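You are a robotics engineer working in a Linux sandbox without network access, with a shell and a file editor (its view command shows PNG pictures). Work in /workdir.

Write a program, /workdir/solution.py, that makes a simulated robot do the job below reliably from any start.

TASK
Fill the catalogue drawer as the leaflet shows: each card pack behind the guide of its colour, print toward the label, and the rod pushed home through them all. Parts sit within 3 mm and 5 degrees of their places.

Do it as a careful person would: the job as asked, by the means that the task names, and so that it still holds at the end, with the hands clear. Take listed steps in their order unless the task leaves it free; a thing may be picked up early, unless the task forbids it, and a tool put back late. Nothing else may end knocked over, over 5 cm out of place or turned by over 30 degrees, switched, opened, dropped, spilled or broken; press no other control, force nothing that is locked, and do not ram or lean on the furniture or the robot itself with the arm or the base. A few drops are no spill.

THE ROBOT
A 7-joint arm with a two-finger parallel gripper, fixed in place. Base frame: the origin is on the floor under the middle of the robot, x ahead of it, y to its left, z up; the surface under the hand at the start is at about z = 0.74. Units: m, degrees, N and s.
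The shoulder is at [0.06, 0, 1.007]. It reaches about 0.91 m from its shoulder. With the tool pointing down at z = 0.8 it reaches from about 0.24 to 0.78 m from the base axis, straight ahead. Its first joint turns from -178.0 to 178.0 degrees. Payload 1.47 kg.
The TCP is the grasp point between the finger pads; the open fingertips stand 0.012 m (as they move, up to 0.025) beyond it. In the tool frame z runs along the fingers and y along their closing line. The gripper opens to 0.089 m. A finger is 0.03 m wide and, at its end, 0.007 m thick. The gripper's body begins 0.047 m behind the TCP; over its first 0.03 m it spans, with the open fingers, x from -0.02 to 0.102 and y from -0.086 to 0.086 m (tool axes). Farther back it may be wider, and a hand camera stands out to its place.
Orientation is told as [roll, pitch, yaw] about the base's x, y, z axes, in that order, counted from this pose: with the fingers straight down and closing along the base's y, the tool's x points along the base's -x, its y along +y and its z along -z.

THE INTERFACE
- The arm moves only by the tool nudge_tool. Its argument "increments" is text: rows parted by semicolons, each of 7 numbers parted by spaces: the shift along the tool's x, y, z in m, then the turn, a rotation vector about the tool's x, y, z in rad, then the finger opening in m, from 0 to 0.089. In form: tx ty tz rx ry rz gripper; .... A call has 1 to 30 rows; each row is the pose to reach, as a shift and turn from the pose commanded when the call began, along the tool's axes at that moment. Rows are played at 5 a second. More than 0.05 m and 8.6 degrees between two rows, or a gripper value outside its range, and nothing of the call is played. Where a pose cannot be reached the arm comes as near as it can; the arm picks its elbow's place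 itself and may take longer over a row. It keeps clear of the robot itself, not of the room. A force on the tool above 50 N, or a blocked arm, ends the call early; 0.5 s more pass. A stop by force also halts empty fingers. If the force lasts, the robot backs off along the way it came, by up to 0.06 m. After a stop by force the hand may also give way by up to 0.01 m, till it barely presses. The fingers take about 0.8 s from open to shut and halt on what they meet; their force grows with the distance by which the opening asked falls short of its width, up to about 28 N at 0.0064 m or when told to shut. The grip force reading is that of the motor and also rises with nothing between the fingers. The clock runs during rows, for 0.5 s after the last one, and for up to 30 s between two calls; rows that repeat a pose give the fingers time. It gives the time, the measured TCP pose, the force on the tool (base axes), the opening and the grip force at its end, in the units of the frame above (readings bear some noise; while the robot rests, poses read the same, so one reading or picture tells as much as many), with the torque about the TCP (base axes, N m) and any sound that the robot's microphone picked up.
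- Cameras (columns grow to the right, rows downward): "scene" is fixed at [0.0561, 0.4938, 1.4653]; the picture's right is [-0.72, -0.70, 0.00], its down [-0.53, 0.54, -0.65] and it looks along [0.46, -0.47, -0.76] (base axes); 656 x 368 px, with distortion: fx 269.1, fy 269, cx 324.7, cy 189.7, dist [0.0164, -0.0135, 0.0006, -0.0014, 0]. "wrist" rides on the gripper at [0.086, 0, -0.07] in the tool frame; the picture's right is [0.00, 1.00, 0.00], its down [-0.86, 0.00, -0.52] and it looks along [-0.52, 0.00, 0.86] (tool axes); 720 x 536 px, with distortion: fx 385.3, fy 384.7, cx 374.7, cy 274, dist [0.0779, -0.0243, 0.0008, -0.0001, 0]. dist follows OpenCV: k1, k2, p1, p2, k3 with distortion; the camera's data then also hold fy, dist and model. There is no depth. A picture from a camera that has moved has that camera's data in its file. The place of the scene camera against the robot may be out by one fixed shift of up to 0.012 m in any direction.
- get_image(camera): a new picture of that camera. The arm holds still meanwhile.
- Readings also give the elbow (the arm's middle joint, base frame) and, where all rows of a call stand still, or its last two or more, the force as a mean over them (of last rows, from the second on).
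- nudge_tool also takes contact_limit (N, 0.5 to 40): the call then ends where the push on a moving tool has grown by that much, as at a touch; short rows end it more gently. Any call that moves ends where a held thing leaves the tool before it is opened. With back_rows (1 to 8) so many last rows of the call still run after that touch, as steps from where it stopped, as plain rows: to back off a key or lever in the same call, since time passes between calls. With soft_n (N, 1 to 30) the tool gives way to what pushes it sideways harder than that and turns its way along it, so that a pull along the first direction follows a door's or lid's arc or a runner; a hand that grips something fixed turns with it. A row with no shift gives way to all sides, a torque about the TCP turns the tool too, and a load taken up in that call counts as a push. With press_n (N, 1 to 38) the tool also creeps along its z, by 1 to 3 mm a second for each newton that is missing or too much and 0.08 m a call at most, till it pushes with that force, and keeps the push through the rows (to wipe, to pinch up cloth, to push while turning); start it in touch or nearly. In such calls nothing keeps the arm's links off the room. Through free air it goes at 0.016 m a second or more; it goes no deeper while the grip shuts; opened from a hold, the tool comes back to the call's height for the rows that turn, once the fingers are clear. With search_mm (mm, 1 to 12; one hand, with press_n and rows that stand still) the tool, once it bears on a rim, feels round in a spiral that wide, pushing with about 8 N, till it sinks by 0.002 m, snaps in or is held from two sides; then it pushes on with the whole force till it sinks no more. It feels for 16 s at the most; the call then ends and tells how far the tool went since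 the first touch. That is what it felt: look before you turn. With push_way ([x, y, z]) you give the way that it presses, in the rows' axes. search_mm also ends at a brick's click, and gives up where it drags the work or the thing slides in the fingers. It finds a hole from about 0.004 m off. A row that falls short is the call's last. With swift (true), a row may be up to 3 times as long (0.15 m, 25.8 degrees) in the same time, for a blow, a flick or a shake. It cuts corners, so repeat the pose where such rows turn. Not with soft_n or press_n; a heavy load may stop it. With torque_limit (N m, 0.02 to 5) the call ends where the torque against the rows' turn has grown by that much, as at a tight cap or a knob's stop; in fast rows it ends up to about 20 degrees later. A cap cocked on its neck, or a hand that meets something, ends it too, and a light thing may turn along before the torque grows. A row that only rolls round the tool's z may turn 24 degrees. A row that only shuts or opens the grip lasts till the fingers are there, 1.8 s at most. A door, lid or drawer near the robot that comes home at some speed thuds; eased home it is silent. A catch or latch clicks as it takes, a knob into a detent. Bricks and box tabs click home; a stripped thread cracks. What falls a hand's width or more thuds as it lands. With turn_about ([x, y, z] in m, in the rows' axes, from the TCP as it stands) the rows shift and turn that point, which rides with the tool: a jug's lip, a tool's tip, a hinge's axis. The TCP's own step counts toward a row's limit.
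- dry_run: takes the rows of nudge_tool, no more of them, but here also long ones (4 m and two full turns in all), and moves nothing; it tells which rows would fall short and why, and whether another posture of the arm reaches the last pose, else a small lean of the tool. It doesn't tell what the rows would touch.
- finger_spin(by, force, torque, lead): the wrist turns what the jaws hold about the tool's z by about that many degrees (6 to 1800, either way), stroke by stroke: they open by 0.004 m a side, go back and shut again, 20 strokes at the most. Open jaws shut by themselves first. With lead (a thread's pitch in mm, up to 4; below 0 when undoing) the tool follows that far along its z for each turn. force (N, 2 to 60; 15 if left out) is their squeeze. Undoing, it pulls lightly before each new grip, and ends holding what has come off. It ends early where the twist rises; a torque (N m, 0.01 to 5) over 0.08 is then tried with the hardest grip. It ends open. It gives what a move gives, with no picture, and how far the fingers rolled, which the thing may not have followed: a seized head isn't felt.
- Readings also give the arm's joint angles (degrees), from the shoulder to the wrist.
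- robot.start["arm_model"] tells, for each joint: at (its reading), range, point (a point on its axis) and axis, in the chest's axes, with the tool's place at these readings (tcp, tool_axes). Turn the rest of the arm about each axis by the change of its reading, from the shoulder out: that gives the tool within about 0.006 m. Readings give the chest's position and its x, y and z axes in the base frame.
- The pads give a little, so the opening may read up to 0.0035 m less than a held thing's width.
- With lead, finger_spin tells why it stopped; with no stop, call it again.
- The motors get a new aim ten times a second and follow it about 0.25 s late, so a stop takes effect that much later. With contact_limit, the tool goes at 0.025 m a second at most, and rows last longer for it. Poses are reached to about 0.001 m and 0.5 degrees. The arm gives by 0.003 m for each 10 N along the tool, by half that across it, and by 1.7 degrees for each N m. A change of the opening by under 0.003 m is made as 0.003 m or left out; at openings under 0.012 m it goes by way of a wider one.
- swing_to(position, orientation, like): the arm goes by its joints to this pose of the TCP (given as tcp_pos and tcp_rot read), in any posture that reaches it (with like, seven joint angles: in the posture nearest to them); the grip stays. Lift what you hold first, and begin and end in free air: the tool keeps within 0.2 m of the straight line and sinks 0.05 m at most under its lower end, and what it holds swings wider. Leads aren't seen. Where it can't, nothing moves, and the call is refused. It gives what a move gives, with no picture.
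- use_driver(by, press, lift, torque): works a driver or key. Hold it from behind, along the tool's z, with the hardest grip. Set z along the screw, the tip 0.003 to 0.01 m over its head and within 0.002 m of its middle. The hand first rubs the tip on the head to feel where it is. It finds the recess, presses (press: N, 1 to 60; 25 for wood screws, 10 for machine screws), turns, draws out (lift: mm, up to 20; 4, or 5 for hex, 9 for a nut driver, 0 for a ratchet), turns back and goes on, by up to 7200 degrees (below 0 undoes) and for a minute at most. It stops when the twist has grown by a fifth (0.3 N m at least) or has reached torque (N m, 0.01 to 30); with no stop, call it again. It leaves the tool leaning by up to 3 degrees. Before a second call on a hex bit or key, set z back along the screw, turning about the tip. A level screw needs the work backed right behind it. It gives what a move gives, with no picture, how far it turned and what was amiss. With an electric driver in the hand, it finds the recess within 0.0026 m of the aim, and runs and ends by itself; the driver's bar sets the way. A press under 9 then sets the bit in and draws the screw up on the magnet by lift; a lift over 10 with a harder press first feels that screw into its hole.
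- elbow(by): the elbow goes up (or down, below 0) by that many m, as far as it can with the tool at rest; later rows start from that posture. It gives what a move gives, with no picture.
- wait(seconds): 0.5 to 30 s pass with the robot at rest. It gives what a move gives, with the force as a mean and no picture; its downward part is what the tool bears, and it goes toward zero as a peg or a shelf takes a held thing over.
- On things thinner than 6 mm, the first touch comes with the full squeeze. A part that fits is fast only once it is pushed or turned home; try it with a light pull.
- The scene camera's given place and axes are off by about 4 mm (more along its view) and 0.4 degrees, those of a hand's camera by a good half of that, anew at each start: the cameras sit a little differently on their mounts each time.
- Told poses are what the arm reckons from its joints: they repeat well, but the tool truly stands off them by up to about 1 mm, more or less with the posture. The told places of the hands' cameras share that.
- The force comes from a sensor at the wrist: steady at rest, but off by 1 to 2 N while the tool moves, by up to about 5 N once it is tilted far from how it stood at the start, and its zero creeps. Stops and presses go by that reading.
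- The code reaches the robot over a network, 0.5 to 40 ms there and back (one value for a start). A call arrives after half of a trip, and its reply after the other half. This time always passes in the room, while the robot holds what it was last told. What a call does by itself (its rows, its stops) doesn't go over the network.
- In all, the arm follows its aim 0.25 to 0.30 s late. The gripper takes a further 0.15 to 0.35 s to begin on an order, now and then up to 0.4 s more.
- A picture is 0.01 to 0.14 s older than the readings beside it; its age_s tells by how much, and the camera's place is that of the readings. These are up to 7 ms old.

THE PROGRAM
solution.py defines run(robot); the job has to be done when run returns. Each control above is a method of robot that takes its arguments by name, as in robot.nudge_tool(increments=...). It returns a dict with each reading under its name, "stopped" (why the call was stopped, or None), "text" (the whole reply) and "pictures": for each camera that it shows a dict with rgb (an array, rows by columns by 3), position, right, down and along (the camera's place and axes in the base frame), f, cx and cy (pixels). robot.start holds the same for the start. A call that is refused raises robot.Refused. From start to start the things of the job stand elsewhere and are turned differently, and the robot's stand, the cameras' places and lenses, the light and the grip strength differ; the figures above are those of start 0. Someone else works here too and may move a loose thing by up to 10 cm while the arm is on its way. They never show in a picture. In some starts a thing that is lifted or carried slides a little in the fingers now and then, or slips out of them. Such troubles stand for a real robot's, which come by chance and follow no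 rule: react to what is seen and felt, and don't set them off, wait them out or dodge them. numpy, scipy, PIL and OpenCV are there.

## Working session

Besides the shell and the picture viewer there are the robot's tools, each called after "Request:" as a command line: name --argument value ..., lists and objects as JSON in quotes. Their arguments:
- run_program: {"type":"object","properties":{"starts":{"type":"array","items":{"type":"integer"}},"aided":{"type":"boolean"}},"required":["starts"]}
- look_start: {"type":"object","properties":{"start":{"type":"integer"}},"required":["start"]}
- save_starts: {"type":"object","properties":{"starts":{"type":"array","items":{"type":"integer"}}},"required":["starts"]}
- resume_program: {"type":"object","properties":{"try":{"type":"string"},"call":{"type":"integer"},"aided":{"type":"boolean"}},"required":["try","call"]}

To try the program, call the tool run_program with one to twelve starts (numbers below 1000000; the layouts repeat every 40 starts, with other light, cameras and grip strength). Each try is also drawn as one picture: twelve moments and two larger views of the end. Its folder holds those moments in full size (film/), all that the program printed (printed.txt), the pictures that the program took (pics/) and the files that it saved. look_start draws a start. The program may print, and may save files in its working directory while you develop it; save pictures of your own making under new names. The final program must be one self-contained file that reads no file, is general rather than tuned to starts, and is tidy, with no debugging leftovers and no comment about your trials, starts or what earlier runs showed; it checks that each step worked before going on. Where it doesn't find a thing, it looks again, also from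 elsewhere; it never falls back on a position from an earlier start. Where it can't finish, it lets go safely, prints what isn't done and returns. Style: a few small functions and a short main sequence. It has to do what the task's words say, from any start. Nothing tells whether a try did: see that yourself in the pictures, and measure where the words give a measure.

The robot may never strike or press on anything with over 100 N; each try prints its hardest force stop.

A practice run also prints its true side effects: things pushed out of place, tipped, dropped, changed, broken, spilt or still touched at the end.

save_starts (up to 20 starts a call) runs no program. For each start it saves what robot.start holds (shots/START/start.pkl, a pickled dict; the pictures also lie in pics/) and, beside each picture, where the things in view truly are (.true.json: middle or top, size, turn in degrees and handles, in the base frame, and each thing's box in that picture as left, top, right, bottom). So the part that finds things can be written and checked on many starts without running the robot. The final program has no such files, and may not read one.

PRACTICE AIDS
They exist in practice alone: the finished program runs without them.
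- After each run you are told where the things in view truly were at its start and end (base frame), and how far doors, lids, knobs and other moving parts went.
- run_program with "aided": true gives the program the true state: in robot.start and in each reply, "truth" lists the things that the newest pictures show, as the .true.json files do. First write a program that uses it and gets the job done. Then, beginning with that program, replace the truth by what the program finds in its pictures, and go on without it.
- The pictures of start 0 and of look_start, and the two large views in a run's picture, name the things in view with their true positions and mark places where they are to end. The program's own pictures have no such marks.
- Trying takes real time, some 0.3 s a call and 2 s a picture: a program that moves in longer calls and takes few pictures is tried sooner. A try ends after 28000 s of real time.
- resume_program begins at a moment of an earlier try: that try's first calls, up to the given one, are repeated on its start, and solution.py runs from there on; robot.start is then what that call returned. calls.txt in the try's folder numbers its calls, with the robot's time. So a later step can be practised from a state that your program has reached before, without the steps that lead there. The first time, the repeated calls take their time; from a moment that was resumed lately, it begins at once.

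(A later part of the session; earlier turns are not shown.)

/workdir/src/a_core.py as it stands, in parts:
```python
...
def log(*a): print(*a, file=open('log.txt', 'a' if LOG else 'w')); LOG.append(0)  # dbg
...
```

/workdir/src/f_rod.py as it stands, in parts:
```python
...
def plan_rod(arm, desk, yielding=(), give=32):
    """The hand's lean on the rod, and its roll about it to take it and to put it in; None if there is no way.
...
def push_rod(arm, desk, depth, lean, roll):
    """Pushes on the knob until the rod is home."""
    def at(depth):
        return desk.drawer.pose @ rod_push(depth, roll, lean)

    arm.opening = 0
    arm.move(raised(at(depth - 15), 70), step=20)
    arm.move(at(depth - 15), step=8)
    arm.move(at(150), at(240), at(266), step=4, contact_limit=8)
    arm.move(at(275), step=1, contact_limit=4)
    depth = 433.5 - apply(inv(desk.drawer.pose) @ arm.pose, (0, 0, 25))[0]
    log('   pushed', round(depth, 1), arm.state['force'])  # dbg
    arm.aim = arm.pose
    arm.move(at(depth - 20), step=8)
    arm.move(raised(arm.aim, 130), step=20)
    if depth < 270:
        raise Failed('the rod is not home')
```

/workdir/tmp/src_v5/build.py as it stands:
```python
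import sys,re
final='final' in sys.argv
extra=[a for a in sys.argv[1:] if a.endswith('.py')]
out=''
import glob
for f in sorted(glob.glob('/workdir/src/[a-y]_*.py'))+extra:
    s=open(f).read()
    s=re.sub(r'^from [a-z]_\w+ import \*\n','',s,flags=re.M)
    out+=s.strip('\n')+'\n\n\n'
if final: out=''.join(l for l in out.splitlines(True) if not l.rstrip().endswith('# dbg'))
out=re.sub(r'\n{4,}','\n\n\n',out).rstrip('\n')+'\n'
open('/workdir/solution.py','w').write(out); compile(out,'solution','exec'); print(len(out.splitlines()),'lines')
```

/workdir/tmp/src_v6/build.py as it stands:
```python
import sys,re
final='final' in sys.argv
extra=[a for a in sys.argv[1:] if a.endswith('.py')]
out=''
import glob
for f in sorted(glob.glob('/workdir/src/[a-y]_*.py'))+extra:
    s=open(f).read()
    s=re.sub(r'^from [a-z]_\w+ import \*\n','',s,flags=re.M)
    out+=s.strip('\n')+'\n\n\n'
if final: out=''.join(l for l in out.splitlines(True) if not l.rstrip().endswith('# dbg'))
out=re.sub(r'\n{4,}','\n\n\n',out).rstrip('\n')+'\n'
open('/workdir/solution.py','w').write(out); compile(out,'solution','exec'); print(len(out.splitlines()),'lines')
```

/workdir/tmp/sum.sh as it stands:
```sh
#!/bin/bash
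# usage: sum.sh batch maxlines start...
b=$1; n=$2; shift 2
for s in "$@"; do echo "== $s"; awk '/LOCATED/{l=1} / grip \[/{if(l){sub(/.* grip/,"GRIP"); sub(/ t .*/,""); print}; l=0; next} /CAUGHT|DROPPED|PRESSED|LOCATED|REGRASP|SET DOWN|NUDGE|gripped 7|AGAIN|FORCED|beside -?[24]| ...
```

```bash
cd /workdir && grep -H "^drag guide" runs/0[3-4]*/log.txt | cut -c6-90 | sed 's/.log.txt:drag guide stand//' | awk '{print $1,$4,$5,$6,$7}' | sort -u -t_ -k2 | tr '\n' ';'; echo; grep -h "pushed" runs/0[3-4]*/log.txt | awk '{print $2}' | sort -n | tr '\n' ' '
```

```text
034_start106 [-30.1 20.1] 0 [-180.;033_start16 [ 0.3 -0.3] -6;033_start16 [-0.8 4.3] -4 [-180.;038_start18 [ 1. 11.] -4;037_start18 [ 1.4 10.3] -4;038_start18 [30.3 30. ] -22;037_start18 [30.5 30. ] -22;037_start26 [-29.7 20.2] 0 [-180.;037_start26 [-5.9 4. ] -1;034_start96 [-0. 0.] -6 [-180.;034_start96 [1.3 1.5] -3 [-180.;
271.4 271.7 271.9 272.0 272.1 272.1 272.1 272.1 272.2 272.2 272.2 272.2 272.3 272.3 272.4 272.5 272.6 272.6 272.7 272.8 273.0 273.0 273.0 273.0 273.0 273.1 273.1 273.1 273.2 273.3 273.5 273.5 273.6 273.7 274.0 
```

```bash
cd /workdir/src && sed -i 's/arm.move(at(275), step=1/arm.move(at(277), step=1/' f_rod.py && cat > ../tmp/cfg.py <<'E'
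SEED, ROWS = 3, (2, 18)
CHANCE = lambda n: 0.3 if 'guide' in n else 0.35
_arrange = arrange
def arrange(arm, desk, thing, *wishes):
    if thing.name == 'guide stand' and not plan_rod(arm, desk, desk.stands[1:]):
        log('ROD skipped arranging'); return
    _arrange(arm, desk, thing, *wishes)
E
sed -i 's/|ROD|WAIT/|ROD|WAIT|FAILED|PUSH/g' ../tmp/sum.sh
python build.py ../tmp/stress.py ../tmp/cfg.py ../tmp/x7.py
```

```text
1681 lines
```

Request:
run_program --starts '[96,106,217,230,212,205]'

```text
start 96: the program ran to its end; ended at 1599 s after 581 calls; force stops 0; side effects: none; picture: runs/042_start96/film.png
truly, at the start (base frame, m): catalogue drawer middle [0.678, -0.093, 0.787], turned -65.0 degrees; guide card middle [0.548, -0.42, 0.793], turned -60.0 degrees; card pack middle [0.718, 0.273, 0.783], turned -108.0 degrees; guide card middle [0.602, -0.514, 0.793], turned -60.0 degrees; card pack middle [0.475, 0.297, 0.783], turned -81.0 degrees; guide card middle [0.494, -0.327, 0.793], turned -60.0 degrees; card pack middle [0.501, 0.131, 0.783], turned -81.0 degrees; guide card middle [0.566, -0.452, 0.793], turned -60.0 degrees; card pack middle [0.701, 0.22, 0.783], turned -108.0 degrees; guide card middle [0.512, -0.358, 0.793], turned -60.0 degrees; card pack middle [0.493, 0.186, 0.783], turned -81.0 degrees; guide card middle [0.584, -0.483, 0.793], turned -60.0 degrees; card pack middle [0.735, 0.327, 0.783], turned -108.0 degrees; guide card middle [0.53, -0.389, 0.793], turned -60.0 degrees; card pack middle [0.484, 0.242, 0.783], turned -81.0 degrees; follower block middle [0.683, 0.167, 0.785], turned -108.0 degrees
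truly, at the end (base frame, m): catalogue drawer middle [0.678, -0.092, 0.787], turned -83.0 degrees; guide card middle [0.691, -0.193, 0.801], turned -83.0 degrees; card pack middle [0.718, 0.273, 0.783], turned -108.0 degrees; guide card middle [0.687, -0.161, 0.801], turned -83.0 degrees; card pack middle [0.475, 0.297, 0.783], turned -81.0 degrees; guide card middle [0.683, -0.13, 0.801], turned -83.0 degrees; card pack middle [0.501, 0.131, 0.783], turned -81.0 degrees; guide card middle [0.679, -0.098, 0.801], turned -83.0 degrees; card pack middle [0.701, 0.22, 0.783], turned -108.0 degrees; guide card middle [0.675, -0.066, 0.801], turned -83.0 degrees; card pack middle [0.493, 0.186, 0.783], turned -81.0 degrees; guide card middle [0.727, -0.344, 0.741], turned 72.0 degrees; card pack middle [0.735, 0.327, 0.783], turned -108.0 degrees; guide card middle [0.667, -0.003, 0.801], turned -83.0 degrees; card pack middle [0.666, 0.012, 0.791], turned -83.0 degrees; follower block middle [0.664, 0.032, 0.793], turned -83.0 degrees
Stopped, as the green guide has fallen and was not found again. Not in place: purple guide, purple pack, orange pack, blue pack, yellow pack, green guide, green pack, red pack, rod

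start 106: the program ran to its end; ended at 143 s after 66 calls; force stops 0; side effects: none; picture: runs/042_start106/film.png
truly, at the start (base frame, m): catalogue drawer middle [0.684, -0.123, 0.787], turned -88.0 degrees; guide card middle [0.602, -0.463, 0.793], turned -125.0 degrees; card pack middle [0.651, 0.24, 0.783], turned -82.0 degrees; guide card middle [0.54, -0.551, 0.793], turned -125.0 degrees; card pack middle [0.472, 0.315, 0.783], turned -90.0 degrees; guide card middle [0.663, -0.374, 0.793], turned -125.0 degrees; card pack middle [0.474, 0.147, 0.783], turned -90.0 degrees; guide card middle [0.581, -0.492, 0.793], turned -125.0 degrees; card pack middle [0.659, 0.184, 0.783], turned -82.0 degrees; guide card middle [0.643, -0.403, 0.793], turned -125.0 degrees; card pack middle [0.473, 0.203, 0.783], turned -90.0 degrees; guide card middle [0.561, -0.522, 0.793], turned -125.0 degrees; card pack middle [0.643, 0.295, 0.783], turned -82.0 degrees; guide card middle [0.622, -0.433, 0.793], turned -125.0 degrees; card pack middle [0.473, 0.259, 0.783], turned -90.0 degrees; follower block middle [0.667, 0.129, 0.785], turned -82.0 degrees
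truly, at the end (base frame, m): catalogue drawer middle [0.694, -0.092, 0.787], turned -84.0 degrees; guide card middle [0.602, -0.463, 0.793], turned -125.0 degrees; card pack middle [0.651, 0.24, 0.783], turned -82.0 degrees; guide card middle [0.54, -0.551, 0.793], turned -125.0 degrees; card pack middle [0.472, 0.315, 0.783], turned -90.0 degrees; guide card middle [0.663, -0.374, 0.793], turned -125.0 degrees; card pack middle [0.474, 0.147, 0.783], turned -90.0 degrees; guide card middle [0.581, -0.492, 0.793], turned -125.0 degrees; card pack middle [0.659, 0.184, 0.783], turned -82.0 degrees; guide card middle [0.643, -0.403, 0.793], turned -125.0 degrees; card pack middle [0.473, 0.203, 0.783], turned -90.0 degrees; guide card middle [0.561, -0.522, 0.793], turned -125.0 degrees; card pack middle [0.643, 0.295, 0.783], turned -82.0 degrees; guide card middle [0.622, -0.433, 0.793], turned -125.0 degrees; card pack middle [0.473, 0.259, 0.783], turned -90.0 degrees; follower block middle [0.667, 0.129, 0.785], turned -82.0 degrees
Stopped, as there is no good place for the pack stand. Not in place: follower, white guide, white pack, purple guide, purple pack, orange guide, orange pack, blue guide, blue pack, yellow guide, yellow pack, green guide, green pack, red guide, red pack, rod

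start 217: the program ran to its end; ended at 991 s after 556 calls; force stops 0; side effects: none; picture: runs/042_start217/film.png
truly, at the start (base frame, m): catalogue drawer middle [0.626, -0.089, 0.787], turned -89.0 degrees; guide card middle [0.433, -0.376, 0.793], turned -93.0 degrees; card pack middle [0.689, 0.266, 0.783], turned -102.0 degrees; guide card middle [0.428, -0.484, 0.793], turned -93.0 degrees; card pack middle [0.458, 0.329, 0.783], turned -94.0 degrees; guide card middle [0.438, -0.268, 0.793], turned -93.0 degrees; card pack middle [0.446, 0.162, 0.783], turned -94.0 degrees; guide card middle [0.431, -0.412, 0.793], turned -93.0 degrees; card pack middle [0.677, 0.211, 0.783], turned -102.0 degrees; guide card middle [0.436, -0.304, 0.793], turned -93.0 degrees; card pack middle [0.45, 0.217, 0.783], turned -94.0 degrees; guide card middle [0.43, -0.448, 0.793], turned -93.0 degrees; card pack middle [0.7, 0.321, 0.783], turned -102.0 degrees; guide card middle [0.434, -0.34, 0.793], turned -93.0 degrees; card pack middle [0.454, 0.273, 0.783], turned -94.0 degrees; follower block middle [0.665, 0.156, 0.785], turned -102.0 degrees
truly, at the end (base frame, m): catalogue drawer middle [0.627, -0.089, 0.787], turned -89.0 degrees; guide card middle [0.628, -0.191, 0.801], turned -89.0 degrees; card pack middle [0.628, -0.174, 0.791], turned -90.0 degrees; guide card middle [0.628, -0.159, 0.801], turned -89.0 degrees; card pack middle [0.626, -0.143, 0.791], turned -89.0 degrees; guide card middle [0.627, -0.127, 0.801], turned -89.0 degrees; card pack middle [0.627, -0.111, 0.791], turned -89.0 degrees; guide card middle [0.627, -0.095, 0.801], turned -89.0 degrees; card pack middle [0.626, -0.079, 0.791], turned -89.0 degrees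; guide card middle [0.627, -0.063, 0.801], turned -89.0 degrees; card pack middle [0.626, -0.044, 0.791], turned -89.0 degrees; guide card middle [0.626, -0.031, 0.801], turned -89.0 degrees; card pack middle [0.626, -0.015, 0.791], turned -90.0 degrees; guide card middle [0.625, 0.001, 0.801], turned -89.0 degrees; card pack middle [0.626, 0.017, 0.791], turned -88.0 degrees; follower block middle [0.625, 0.037, 0.793], turned -89.0 degrees
The drawer is filled and the rod is home.

start 230: the program ran to its end; ended at 1443 s after 662 calls; force stops 0; side effects: none; picture: runs/042_start230/film.png
truly, at the start (base frame, m): catalogue drawer middle [0.594, -0.062, 0.787], turned -82.0 degrees; guide card middle [0.485, -0.424, 0.793], turned -70.0 degrees; card pack middle [0.637, 0.319, 0.783], turned -97.0 degrees; guide card middle [0.522, -0.525, 0.793], turned -70.0 degrees; card pack middle [0.395, 0.365, 0.783], turned -94.0 degrees; guide card middle [0.448, -0.322, 0.793], turned -70.0 degrees; card pack middle [0.383, 0.197, 0.783], turned -94.0 degrees; guide card middle [0.497, -0.458, 0.793], turned -70.0 degrees; card pack middle [0.631, 0.263, 0.783], turned -97.0 degrees; guide card middle [0.46, -0.356, 0.793], turned -70.0 degrees; card pack middle [0.387, 0.253, 0.783], turned -94.0 degrees; guide card middle [0.509, -0.491, 0.793], turned -70.0 degrees; card pack middle [0.644, 0.374, 0.783], turned -97.0 degrees; guide card middle [0.472, -0.39, 0.793], turned -70.0 degrees; card pack middle [0.391, 0.309, 0.783], turned -94.0 degrees; follower block middle [0.624, 0.208, 0.785], turned -97.0 degrees
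truly, at the end (base frame, m): catalogue drawer middle [0.593, -0.061, 0.787], turned -82.0 degrees; guide card middle [0.591, -0.207, 0.786], turned -88.0 degrees; card pack middle [0.604, -0.144, 0.791], turned -82.0 degrees; guide card middle [0.602, -0.13, 0.801], turned -82.0 degrees; card pack middle [0.599, -0.114, 0.791], turned -82.0 degrees; guide card middle [0.599, -0.098, 0.801], turned -82.0 degrees; card pack middle [0.596, -0.083, 0.791], turned -82.0 degrees; guide card middle [0.594, -0.066, 0.801], turned -82.0 degrees; card pack middle [0.592, -0.049, 0.791], turned -82.0 degrees; guide card middle [0.59, -0.035, 0.801], turned -82.0 degrees; card pack middle [0.587, -0.018, 0.791], turned -82.0 degrees; guide card middle [0.585, -0.004, 0.801], turned -82.0 degrees; card pack middle [0.583, 0.013, 0.791], turned -82.0 degrees; guide card middle [0.58, 0.029, 0.801], turned -82.0 degrees; card pack middle [0.58, 0.043, 0.791], turned -82.0 degrees; follower block middle [0.576, 0.063, 0.793], turned -82.0 degrees
Stopped, as the red guide cannot be taken as it lies. Not in place: red guide, rod

start 212: the program ran to its end; ended at 1572 s after 681 calls; force stops 0; side effects: none; picture: runs/042_start212/film.png
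truly, at the start (base frame, m): catalogue drawer middle [0.576, -0.073, 0.787], turned -92.0 degrees; guide card middle [0.448, -0.459, 0.793], turned -109.0 degrees; card pack middle [0.622, 0.238, 0.783], turned -88.0 degrees; guide card middle [0.413, -0.561, 0.793], turned -109.0 degrees; card pack middle [0.397, 0.348, 0.783], turned -90.0 degrees; guide card middle [0.484, -0.357, 0.793], turned -109.0 degrees; card pack middle [0.397, 0.18, 0.783], turned -90.0 degrees; guide card middle [0.436, -0.493, 0.793], turned -109.0 degrees; card pack middle [0.624, 0.182, 0.783], turned -88.0 degrees; guide card middle [0.472, -0.391, 0.793], turned -109.0 degrees; card pack middle [0.397, 0.236, 0.783], turned -90.0 degrees; guide card middle [0.425, -0.527, 0.793], turned -109.0 degrees; card pack middle [0.621, 0.294, 0.783], turned -88.0 degrees; guide card middle [0.46, -0.425, 0.793], turned -109.0 degrees; card pack middle [0.397, 0.292, 0.783], turned -90.0 degrees; follower block middle [0.625, 0.126, 0.785], turned -88.0 degrees
truly, at the end (base frame, m): catalogue drawer middle [0.576, -0.073, 0.787], turned -88.0 degrees; guide card middle [0.447, -0.46, 0.793], turned -109.0 degrees; card pack middle [0.622, 0.237, 0.783], turned -89.0 degrees; guide card middle [0.413, -0.561, 0.793], turned -109.0 degrees; card pack middle [0.397, 0.348, 0.783], turned -90.0 degrees; guide card middle [0.584, -0.144, 0.806], turned -88.0 degrees; card pack middle [0.397, 0.18, 0.783], turned -90.0 degrees; guide card middle [0.575, -0.078, 0.801], turned -88.0 degrees; card pack middle [0.576, -0.062, 0.791], turned -88.0 degrees; guide card middle [0.575, -0.047, 0.801], turned -88.0 degrees; card pack middle [0.573, -0.03, 0.791], turned -88.0 degrees; guide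 card middle [0.573, -0.015, 0.801], turned -88.0 degrees; card pack middle [0.572, 0.002, 0.791], turned -88.0 degrees; guide card middle [0.572, 0.017, 0.801], turned -88.0 degrees; card pack middle [0.571, 0.034, 0.791], turned -88.0 degrees; follower block middle [0.571, 0.054, 0.793], turned -88.0 degrees
Stopped, as the yellow guide cannot be taken as it lies. Not in place: yellow guide, yellow pack, green guide, green pack, red guide, red pack, rod

start 205: the program ran to its end; ended at 2585 s after 948 calls; force stops 0; side effects: none; picture: runs/042_start205/film.png
truly, at the start (base frame, m): catalogue drawer middle [0.687, -0.081, 0.787], turned -95.0 degrees; guide card middle [0.525, -0.402, 0.793], turned -82.0 degrees; card pack middle [0.683, 0.245, 0.783], turned -90.0 degrees; guide card middle [0.54, -0.509, 0.793], turned -82.0 degrees; card pack middle [0.492, 0.317, 0.783], turned -85.0 degrees; guide card middle [0.51, -0.295, 0.793], turned -82.0 degrees; card pack middle [0.506, 0.149, 0.783], turned -85.0 degrees; guide card middle [0.53, -0.438, 0.793], turned -82.0 degrees; card pack middle [0.683, 0.189, 0.783], turned -90.0 degrees; guide card middle [0.515, -0.331, 0.793], turned -82.0 degrees; card pack middle [0.502, 0.205, 0.783], turned -85.0 degrees; guide card middle [0.535, -0.473, 0.793], turned -82.0 degrees; card pack middle [0.683, 0.301, 0.783], turned -90.0 degrees; guide card middle [0.52, -0.366, 0.793], turned -82.0 degrees; card pack middle [0.497, 0.261, 0.783], turned -85.0 degrees; follower block middle [0.684, 0.133, 0.785], turned -90.0 degrees
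truly, at the end (base frame, m): catalogue drawer middle [0.688, -0.073, 0.787], turned -95.0 degrees; guide card middle [0.679, -0.174, 0.801], turned -95.0 degrees; card pack middle [0.632, -0.274, 0.767], turned 68.0 degrees; guide card middle [0.682, -0.142, 0.801], turned -95.0 degrees; card pack middle [0.683, -0.129, 0.791], turned -96.0 degrees; guide card middle [0.684, -0.111, 0.801], turned -95.0 degrees; card pack middle [0.686, -0.095, 0.791], turned -95.0 degrees; guide card middle [0.687, -0.079, 0.801], turned -95.0 degrees; card pack middle [0.69, -0.063, 0.791], turned -95.0 degrees; guide card middle [0.69, -0.047, 0.801], turned -95.0 degrees; card pack middle [0.691, -0.032, 0.791], turned -95.0 degrees; guide card middle [0.693, -0.015, 0.801], turned -95.0 degrees; card pack middle [0.695, 0.0, 0.791], turned -95.0 degrees; guide card middle [0.696, 0.017, 0.801], turned -95.0 degrees; card pack middle [0.698, 0.032, 0.791], turned -95.0 degrees; follower block middle [0.699, 0.053, 0.793], turned -95.0 degrees
Stopped, as the red pack cannot be taken as it lies. Not in place: red pack, rod
```

```bash
cd /workdir; ls; wc -l src/*.py; cat src/build.py; cat tmp/cfg.py tmp/x7.py; ls runs | tail -30
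```

```text
pics
runs
shots
solution.py
src
start0
tmp
  314 src/a_core.py
  132 src/b_find.py
   12 src/build.py
  161 src/c_arm.py
  141 src/d_job.py
  218 src/e_parts.py
  109 src/f_rod.py
  118 src/g_room.py
  321 src/h_lost.py
  123 src/m_main.py
 1649 total
import sys,re
final='final' in sys.argv
extra=[a for a in sys.argv[1:] if a.endswith('.py')]
out=''
import glob
for f in sorted(glob.glob('/workdir/src/[a-y]_*.py'))+extra:
    s=open(f).read()
    s=re.sub(r'^from [a-z]_\w+ import \*\n','',s,flags=re.M)
    out+=s.strip('\n')+'\n\n\n'
if final: out=''.join(l for l in out.splitlines(True) if not l.rstrip().endswith('# dbg'))
out=re.sub(r'\n{4,}','\n\n\n',out).rstrip('\n')+'\n'
open('/workdir/solution.py','w').write(out); compile(out,'solution','exec'); print(len(out.splitlines()),'lines')
SEED, ROWS = 3, (2, 18)
CHANCE = lambda n: 0.3 if 'guide' in n else 0.35
_arrange = arrange
def arrange(arm, desk, thing, *wishes):
    if thing.name == 'guide stand' and not plan_rod(arm, desk, desk.stands[1:]):
        log('ROD skipped arranging'); return
    _arrange(arm, desk, thing, *wishes)
real_run = run
def run(robot):
    robot = Slippery(robot, int(robot.start['tcp_pos'][0] * 1e4) + SEED)
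    rng = robot.rng
    real = globals()['fetch']
    def forced(arm, part, grip, width):
        held = real(arm, part, grip, width)
        if held and part.name in todo:
            todo.remove(part.name); robot.left = int(rng.integers(*ROWS)); log('FORCED', part.name, robot.left)
        return held
    globals()['fetch'] = forced
    names = ['follower'] + [f'{colour} {kind}' for colour in TABS for kind in ('guide', 'pack')]
    todo = [n for n in names if rng.random() < CHANCE(n)]
    real_run(robot)
037_start205
037_start26
037_start3
037_start8
038_start18
038_start209
038_start217
038_start4
039_start225
039_start228
039_start230
039_start232
039_start233
039_start235
039_start236
040_start209
040_start217
040_start225
040_start228
040_start230
040_start232
040_start233
040_start235
041_start209
042_start106
042_start205
042_start212
042_start217
042_start230
042_start96
```

```bash
cd /workdir/src; cat a_core.py
```

```text
import contextlib
import functools
import itertools

import cv2
import numpy as np
from scipy import fft
from scipy.optimize import linear_sum_assignment
from scipy.spatial.transform import Rotation

# Lengths are in mm and angles in degrees. A box is (x0, x1, y0, y1, z0, z1) in its thing's frame.
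TABLE = 740.0
SLOTS = -90 + 32 * np.arange(7)
DRAWER = [(-144.5, -134, -73.5, 73.5, 0, 66), (-134, 108, 67.5, 73.5, 0, 66), (-134, 108, -73.5, -67.5, 0, 66),
          (108, 126, -78, 78, 0, 94), (-134, 108, -67.5, 67.5, 0, 14),
          *((x - 1.3, x + 1.3, y - 0.15, y + 0.15, 18, 54) for x in SLOTS for y in (-63.3, 63.3))]
RIBS_AND_PULL = [(-134, 108, 63.5, 67.5, 14, 64), (-134, 108, -67.5, -63.5, 14, 64), (126, 145, -3, 3, 43, 58)]
CONTENTS = [(-134, 108, -67, 67, 14, 108)]
PACK = [(-12, 12, -62.5, 62.5, 0, 75)]
FOLLOWER = [(-7, 7, -62.5, 62.5, 0, 78)]
GUIDE = [(-1, 1, -67, 67, 0, 75)]
PACK_STAND = [(-108, 108, -72, 72, 0, 18)]
GUIDE_STAND = [(-126, 126, -75.5, 75.5, 0, 26)]
ROD = [(-272, 0, -2.4, 2.4, -0.3, 0.3), (0, 20, -9, 9, -0.3, 0.3)]
REST = [(-228, -9, -20, 20, 0, 6), (-228, -216, -20, 20, 6, 29), (-21, -9, -20, 20, 6, 29)]
LEAFLET = [(-210, 210, 12 * i, 170, 20 * i, 20 * i + 27) for i in range(13)]

# The leaflet's order, from the back of the drawer to its label, with the place of each guide's tab.
TABS = {'white': -42, 'purple': 42, 'orange': 0, 'blue': -42, 'yellow': 42, 'green': 0, 'red': -42}
# The red, green and blue of each part, up to the light's strength and cast.
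PACKS = {'white pack': (95, 94, 92), 'purple pack': (80, 71, 85), 'orange pack': (96, 80, 61),
         'blue pack': (72, 79, 89), 'yellow pack': (95, 90, 64), 'green pack': (74, 84, 71),
         'red pack': (91, 65, 60), 'follower': (66, 51, 45)}
GUIDES = {'white guide': (73, 68, 64), 'purple guide': (52, 43, 57), 'orange guide': (75, 55, 35),
          'blue guide': (39, 45, 59), 'yellow guide': (81, 72, 37), 'green guide': (39, 52, 39),
          'red guide': (64, 39, 37)}
IN_THE_OPEN = {'white guide': (87, 84, 81), 'purple guide': (60, 48, 66), 'orange guide': (90, 64, 40),
               'blue guide': (46, 56, 71), 'yellow guide': (87, 78, 37), 'green guide': (56, 74, 56),
               'red guide': (82, 47, 44), 'rod': (83, 73, 49), **PACKS}
ON_TABLE = (5, 5, 0, 0, 0, 3)
CARRY, SWING = 185, 245
CAMERA = (86, 0, -70, -31.1, 0, 90)
CELL = 4.0
GRID = np.stack(np.meshgrid(np.arange(-300, 1140, CELL), np.arange(-960, 960, CELL)), -1)


# ---------------------------------------------------------------- geometry

def placed(place, turn):
    matrix = np.eye(4)
    matrix[:3, 3], matrix[:3, :3] = place, turn.as_matrix()
    return matrix


def pose(x=0.0, y=0.0, z=0.0, roll=0.0, pitch=0.0, yaw=0.0):
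    return placed((x, y, z), Rotation.from_euler('xyz', [roll, pitch, yaw], degrees=True))


# Where a part can stand for a while, in the drawer's frame. A guide is too wide to stand level between the sides.
ON_FRONT, AGAINST_FRONT = pose(117, 0, 94), pose(88.5, 0, 14, pitch=12)
ASKEW = [AGAINST_FRONT @ pose(0, 25 * side, 30.5, roll=27 * side) for side in (1, -1)]


def inv(matrix):
    return np.linalg.inv(matrix)


def apply(matrix, points):
    return np.asarray(points, float) @ matrix[:3, :3].T + matrix[:3, 3]


def yaw_of(matrix):
    return np.degrees(np.arctan2(matrix[1, 0], matrix[0, 0]))


def wrap(angle):
    return (angle + 180) % 360 - 180


def azimuth(matrix):
    return np.degrees(np.arctan2(matrix[1, 3], matrix[0, 3]))


def turn_of(matrix):
    return Rotation.from_matrix(matrix[:3, :3])


def angles_of(matrix):
    return turn_of(matrix).as_euler('xyz', degrees=True)


def apart(first, second):
    return np.linalg.norm((first - second)[:3, 3])


def lattice(xs, ys, zs):
    return np.stack(np.meshgrid(xs, ys, zs, indexing='ij'), -1).astype(float)


def cloud(xs, ys, zs):
    return lattice(xs, ys, zs).reshape(-1, 3)


def inside(boxes, points):
    boxes, points = np.asarray(boxes, float), points[..., None, :]
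    return ((points > boxes[:, ::2]) & (points < boxes[:, 1::2])).all(-1).any(-1)


def lowest(boxes, frame):
    return frame[2, 3] + (np.reshape(boxes, (-1, 3, 2)) * frame[2, :3, None]).min(2).sum(1).min()


def ranges(boxes, eye, rays):
    """After how many of its lengths each ray from the eye enters one of the boxes."""
    boxes, rays = np.asarray(boxes, float), rays[..., None, :] + 1e-9
    low, high = (boxes[:, ::2] + 0.05 - eye) / rays, (boxes[:, 1::2] - 0.05 - eye) / rays
    enter, leave = np.minimum(low, high).max(-1), np.maximum(low, high).min(-1)
    return np.where((enter < leave) & (leave > 0), enter, np.inf).min(-1)


def outline(boxes, step=3.0):
    """Points along the outer edges of a body made of boxes, and the direction of the edge at each."""
    points, directions = [], []
    for box in np.reshape(boxes, (-1, 3, 2)).astype(float):
        for a, b, c in ((0, 1, 2), (1, 2, 0), (2, 0, 1)):
            count = int((box[a, 1] - box[a, 0]) / step)
            edge = np.zeros((2, 2, count, 3))
            edge[..., a] = np.linspace(*box[a], 2 * count + 1)[1::2]
            edge[..., b], edge[..., c] = box[b][:, None, None], box[c][:, None]
            edge, axes = edge.reshape(-1, 3), np.eye(3)
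            filled = sum(inside(boxes, edge + 0.2 * (i * axes[b] + j * axes[c])) for i in (-1, 1) for j in (-1, 1))
            points.append(edge[filled == 1])
            directions.append(np.tile(axes[a], (len(points[-1]), 1)))
    return np.vstack(points), np.vstack(directions)


class Thing:
    """A rigid thing: its boxes, and its pose on the table or on the thing that carries it."""

    def __init__(self, name, boxes, place, carrier=None, faint=()):
        self.name, self.boxes, self.place, self.carrier, self.faint = name, boxes, place, carrier, faint
        self.colour, self.misses, self.fumbles, self.nudges = None, 0, 0, 0

    @property
    def solid(self):
        return [*self.boxes, *self.faint]

    @property
    def pose(self):
        return self.place if self.carrier is None else self.carrier.pose @ self.place

    @property
    def size(self):
        return np.ptp(np.reshape(self.boxes[0], (3, 2)), axis=1)

    @property
    def middle(self):
        return apply(self.pose, np.reshape(self.boxes[0], (3, 2)).mean(1))

    def move_to(self, target):
        self.place = target if self.carrier is None else inv(self.carrier.pose) @ target

    def hand_over(self, carrier):
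        where, self.carrier = self.pose, carrier
        self.move_to(where)

    def load(self, things):
        return [thing for thing in things if thing.carrier is self]

    def meets(self, boxes, frame, margin):
        """Tells whether boxes at a pose come within a margin of the thing: whether no axis parts them."""
        own, other = (np.reshape(body, (-1, 3, 2)) for body in (self.solid, boxes))
        frame = inv(self.pose) @ frame
        sides = frame[:3, :3].T
        axes = np.vstack([np.eye(3), sides, np.cross(np.eye(3)[:, None], sides).reshape(9, 3)]).T
        gaps = np.abs((apply(frame, other.mean(2)) - own.mean(2)[:, None]) @ axes)
        spans = (np.ptp(own, axis=2) @ np.abs(axes))[:, None] + np.ptp(other, axis=2) @ np.abs(sides @ axes)
        return (gaps <= spans / 2 + margin * np.linalg.norm(axes, axis=0) + 1e-6).all(2).any()

    def edges(self, things):
        """The outline of the thing and of what it carries."""
        pieces = [(np.eye(4), *outline(self.boxes))] + [(t.place, *outline(t.boxes)) for t in self.load(things)]
        return (np.vstack([apply(place, points) for place, points, _ in pieces]),
                np.vstack([directions @ place[:3, :3].T for place, _, directions in pieces]))


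# ---------------------------------------------------------------- vision

class View:
    """A picture of the wrist camera. The mount is the camera's error on the hand, shared by all views."""

    def __init__(self, picture, mount, opening=89.0):
        self.rgb = cv2.GaussianBlur(np.sqrt(picture['rgb'].astype(np.float32) / 255), (0, 0), 0.8)
        self.told = np.eye(4)
        self.told[:3] = np.column_stack([picture['right'], picture['down'], picture['along'],
                                         1000 * np.array(picture['position'])])
        self.lens, self.mount = picture, mount
        self.free = np.zeros(self.rgb.shape[:2], np.uint8)
        self.free[4:-4, 4:-4] = 1
        for side in (-1, 1):
            inner, outer = side * (opening / 2 - 3), side * (opening / 2 + 14)
            corners = [(x, y, z) for x in (-18, 18) for y, z in
                       ((inner, 28 - 0.0018 * opening ** 2), (outer, 28 - 0.0018 * opening ** 2),
                        (inner, -35), (outer + side * 22, -35))]
            pixels = self.pixels(apply(inv(pose(*CAMERA)), corners))
            cv2.fillConvexPoly(self.free, cv2.convexHull(pixels.astype(np.int32)), 0)

    @property
    def pose(self):
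        return self.told @ pose(*self.mount)

    def pixels(self, local):
        k1, k2, p1, p2, _ = self.lens['dist']
        x, y = (np.clip(local[..., i] / np.maximum(local[..., 2], 1), -1.5, 1.5) for i in (0, 1))
        r = x * x + y * y
        radial = 1 + k1 * r + k2 * r * r
        return np.stack([(x * radial + 2 * p1 * x * y + p2 * (r + 2 * x * x)) * self.lens['f'] + self.lens['cx'],
                         (y * radial + 2 * p2 * x * y + p1 * (r + 2 * y * y)) * self.lens['fy'] + self.lens['cy']], -1)

    def project(self, points):
        return self.pixels(apply(inv(self.pose), points))

    def sample(self, pixels, image=None):
        image = self.rgb if image is None else image
        grid = np.float32(pixels if pixels.ndim == 3 else pixels[None])
        values = cv2.remap(image, grid[..., 0], grid[..., 1], cv2.INTER_LINEAR)
        return values if pixels.ndim == 3 else values[0]

    def sees(self, points, things):
        seen = self.sample(self.project(points), self.free) > 0
        for thing in things:
            back = inv(thing.pose)
            eye = apply(back, self.pose[:3, 3])
            seen[seen] = ranges(thing.solid, eye, apply(back, points[seen]) - eye) > 1
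        return seen


def match_edges(view, points, directions, reach):
    """For points on expected edges: the pixel of the nearby edge in the picture, the normal, and its strength."""
    pixels = view.project(points)
    along = view.project(points + directions) - pixels
    along /= np.linalg.norm(along, axis=1, keepdims=True) + 1e-9
    normal = along[:, ::-1] * [1, -1]
    offsets = np.arange(-reach - 1, reach + 1.1, 0.5)
    line = pixels[:, None] + offsets[:, None] * normal[:, None]
    profile = sum(view.sample(line + shift * along[:, None]) for shift in (-2, -1, 0, 1, 2)) / 5
    slope = np.linalg.norm(profile[:, 2:] - profile[:, :-2], axis=2)
    before, middle, after = slope[:, :-2], slope[:, 1:-1], slope[:, 2:]
    peaks = np.where((middle >= before) & (middle > after), middle, 0)
    best = np.arange(len(points)), np.argmax(np.sqrt(peaks) / (1 + (offsets[2:-2] / reach) ** 2), axis=1)
    between = 0.25 * (before - after)[best] / np.minimum((before - 2 * middle + after)[best], -1e-6)
    found = pixels + (offsets[2:-2][best[1]] + np.clip(between, -0.25, 0.25))[:, None] * normal
    return found, normal, peaks[best]


def fit(thing, views, things, freedom, reaches=(6, 4, 3, 2, 2), calibrate=False):
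    """Moves a thing, with what it carries, until its edges lie on those in the views.

    freedom is how far each of its six coordinates may be off. Returns the share of edges that were found."""
    start, mount = thing.pose, views[0].mount
    points, directions = thing.edges(things)
    spread = np.r_[freedom, np.array([3, 3, 3, 0.3, 0.3, 0.3]) * calibrate]
    free, state, mount_before = np.flatnonzero(spread), np.zeros(12), mount.copy()

    def errors(values):
        frame, camera = start @ pose(*values[:6]), pose(*(mount_before + values[6:]))
        return np.concatenate([((view.pixels(apply(inv(view.told @ camera) @ frame, p)) - found) * normal).sum(1)
                               for view, p, found, normal, _ in matches])

    for reach in reaches:
        matches, lengthwise, frame = [], [], thing.pose
        for view in views:
            seen = view.sees(apply(frame, points), things)
            if seen.any():
                matches.append((view, points[seen], *match_edges(
                    view, apply(frame, points[seen]), directions[seen] @ frame[:3, :3].T, reach)))
                lengthwise.append(np.abs(directions[seen, 0]) > 0.5)
        if sum(len(match[1]) for match in matches) < 20:
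            return 0.0
        strength = np.concatenate([match[4] for match in matches])
        for _ in range(3):
            error = errors(state)
            jacobian = np.column_stack([(errors(state + 0.01 * np.eye(12)[i]) - error) / 0.01 for i in free])
            weight = 0.2 * np.minimum(strength / 0.04, 1) ** 2 / (1 + (error / (0.3 * reach)) ** 2) ** 2
            state[free] -= np.linalg.solve(jacobian.T @ (weight[:, None] * jacobian) + np.diag(spread[free] ** -2.0),
                                           jacobian.T @ (weight * error) + state[free] / spread[free] ** 2)
        thing.move_to(start @ pose(*state[:6]))
        mount[:] = mount_before + state[6:]
    good, lengthwise = (np.abs(errors(state)) < 1.2) & (strength > 0.012), np.concatenate(lengthwise)
    share = min((good[group].sum() + 10 * good.mean()) / (group.sum() + 10) for group in (lengthwise, ~lengthwise))
    return share * min(len(good) / 30, 1)


def best_fit(thing, views, things, freedom=ON_TABLE, shifts=((0,), (0, 5), (0, -5), (5,), (-5,)), **options):
    """The best of several fits, each begun with another shift, as edges that lie close together can be mixed up."""
    mount = views[0].mount
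    start, mount_before, fits = thing.place, mount.copy(), []
    for shift in shifts:
        thing.place, mount[:] = start @ pose(*shift), mount_before
        fits.append((fit(thing, views, things, freedom, **options), thing.place, mount.copy()))
        if fits[-1][0] > 0.85:
            break
    quality, thing.place, mount[:] = max(fits, key=lambda result: result[0] + 0.03 * (result is fits[0]))
    return quality
np.set_printoptions(precision=1, suppress=True, linewidth=200)  # dbg
LOG = []  # dbg
def log(*a): print(*a, file=open('log.txt', 'a' if LOG else 'w')); LOG.append(0)  # dbg
SNAPS = []  # dbg
def snap(tag, arm, desk):  # dbg
    import pickle  # dbg
    SNAPS.append((tag, arm.count, arm.mount.copy(), arm.pose, arm.aim, arm.width, [(t.name, t.boxes, t.pose, 'hand' if t.carrier is arm else t.carrier and desk.things.index(t.carrier), t.faint) for t in desk.things]))  # dbg
    pickle.dump(SNAPS, open('snaps.pkl', 'wb'))  # dbg
    pickle.dump({t.name: t.colour for t in desk.things}, open('colours.pkl', 'wb'))  # dbg
import warnings; warnings.simplefilter('ignore')  # dbg
```

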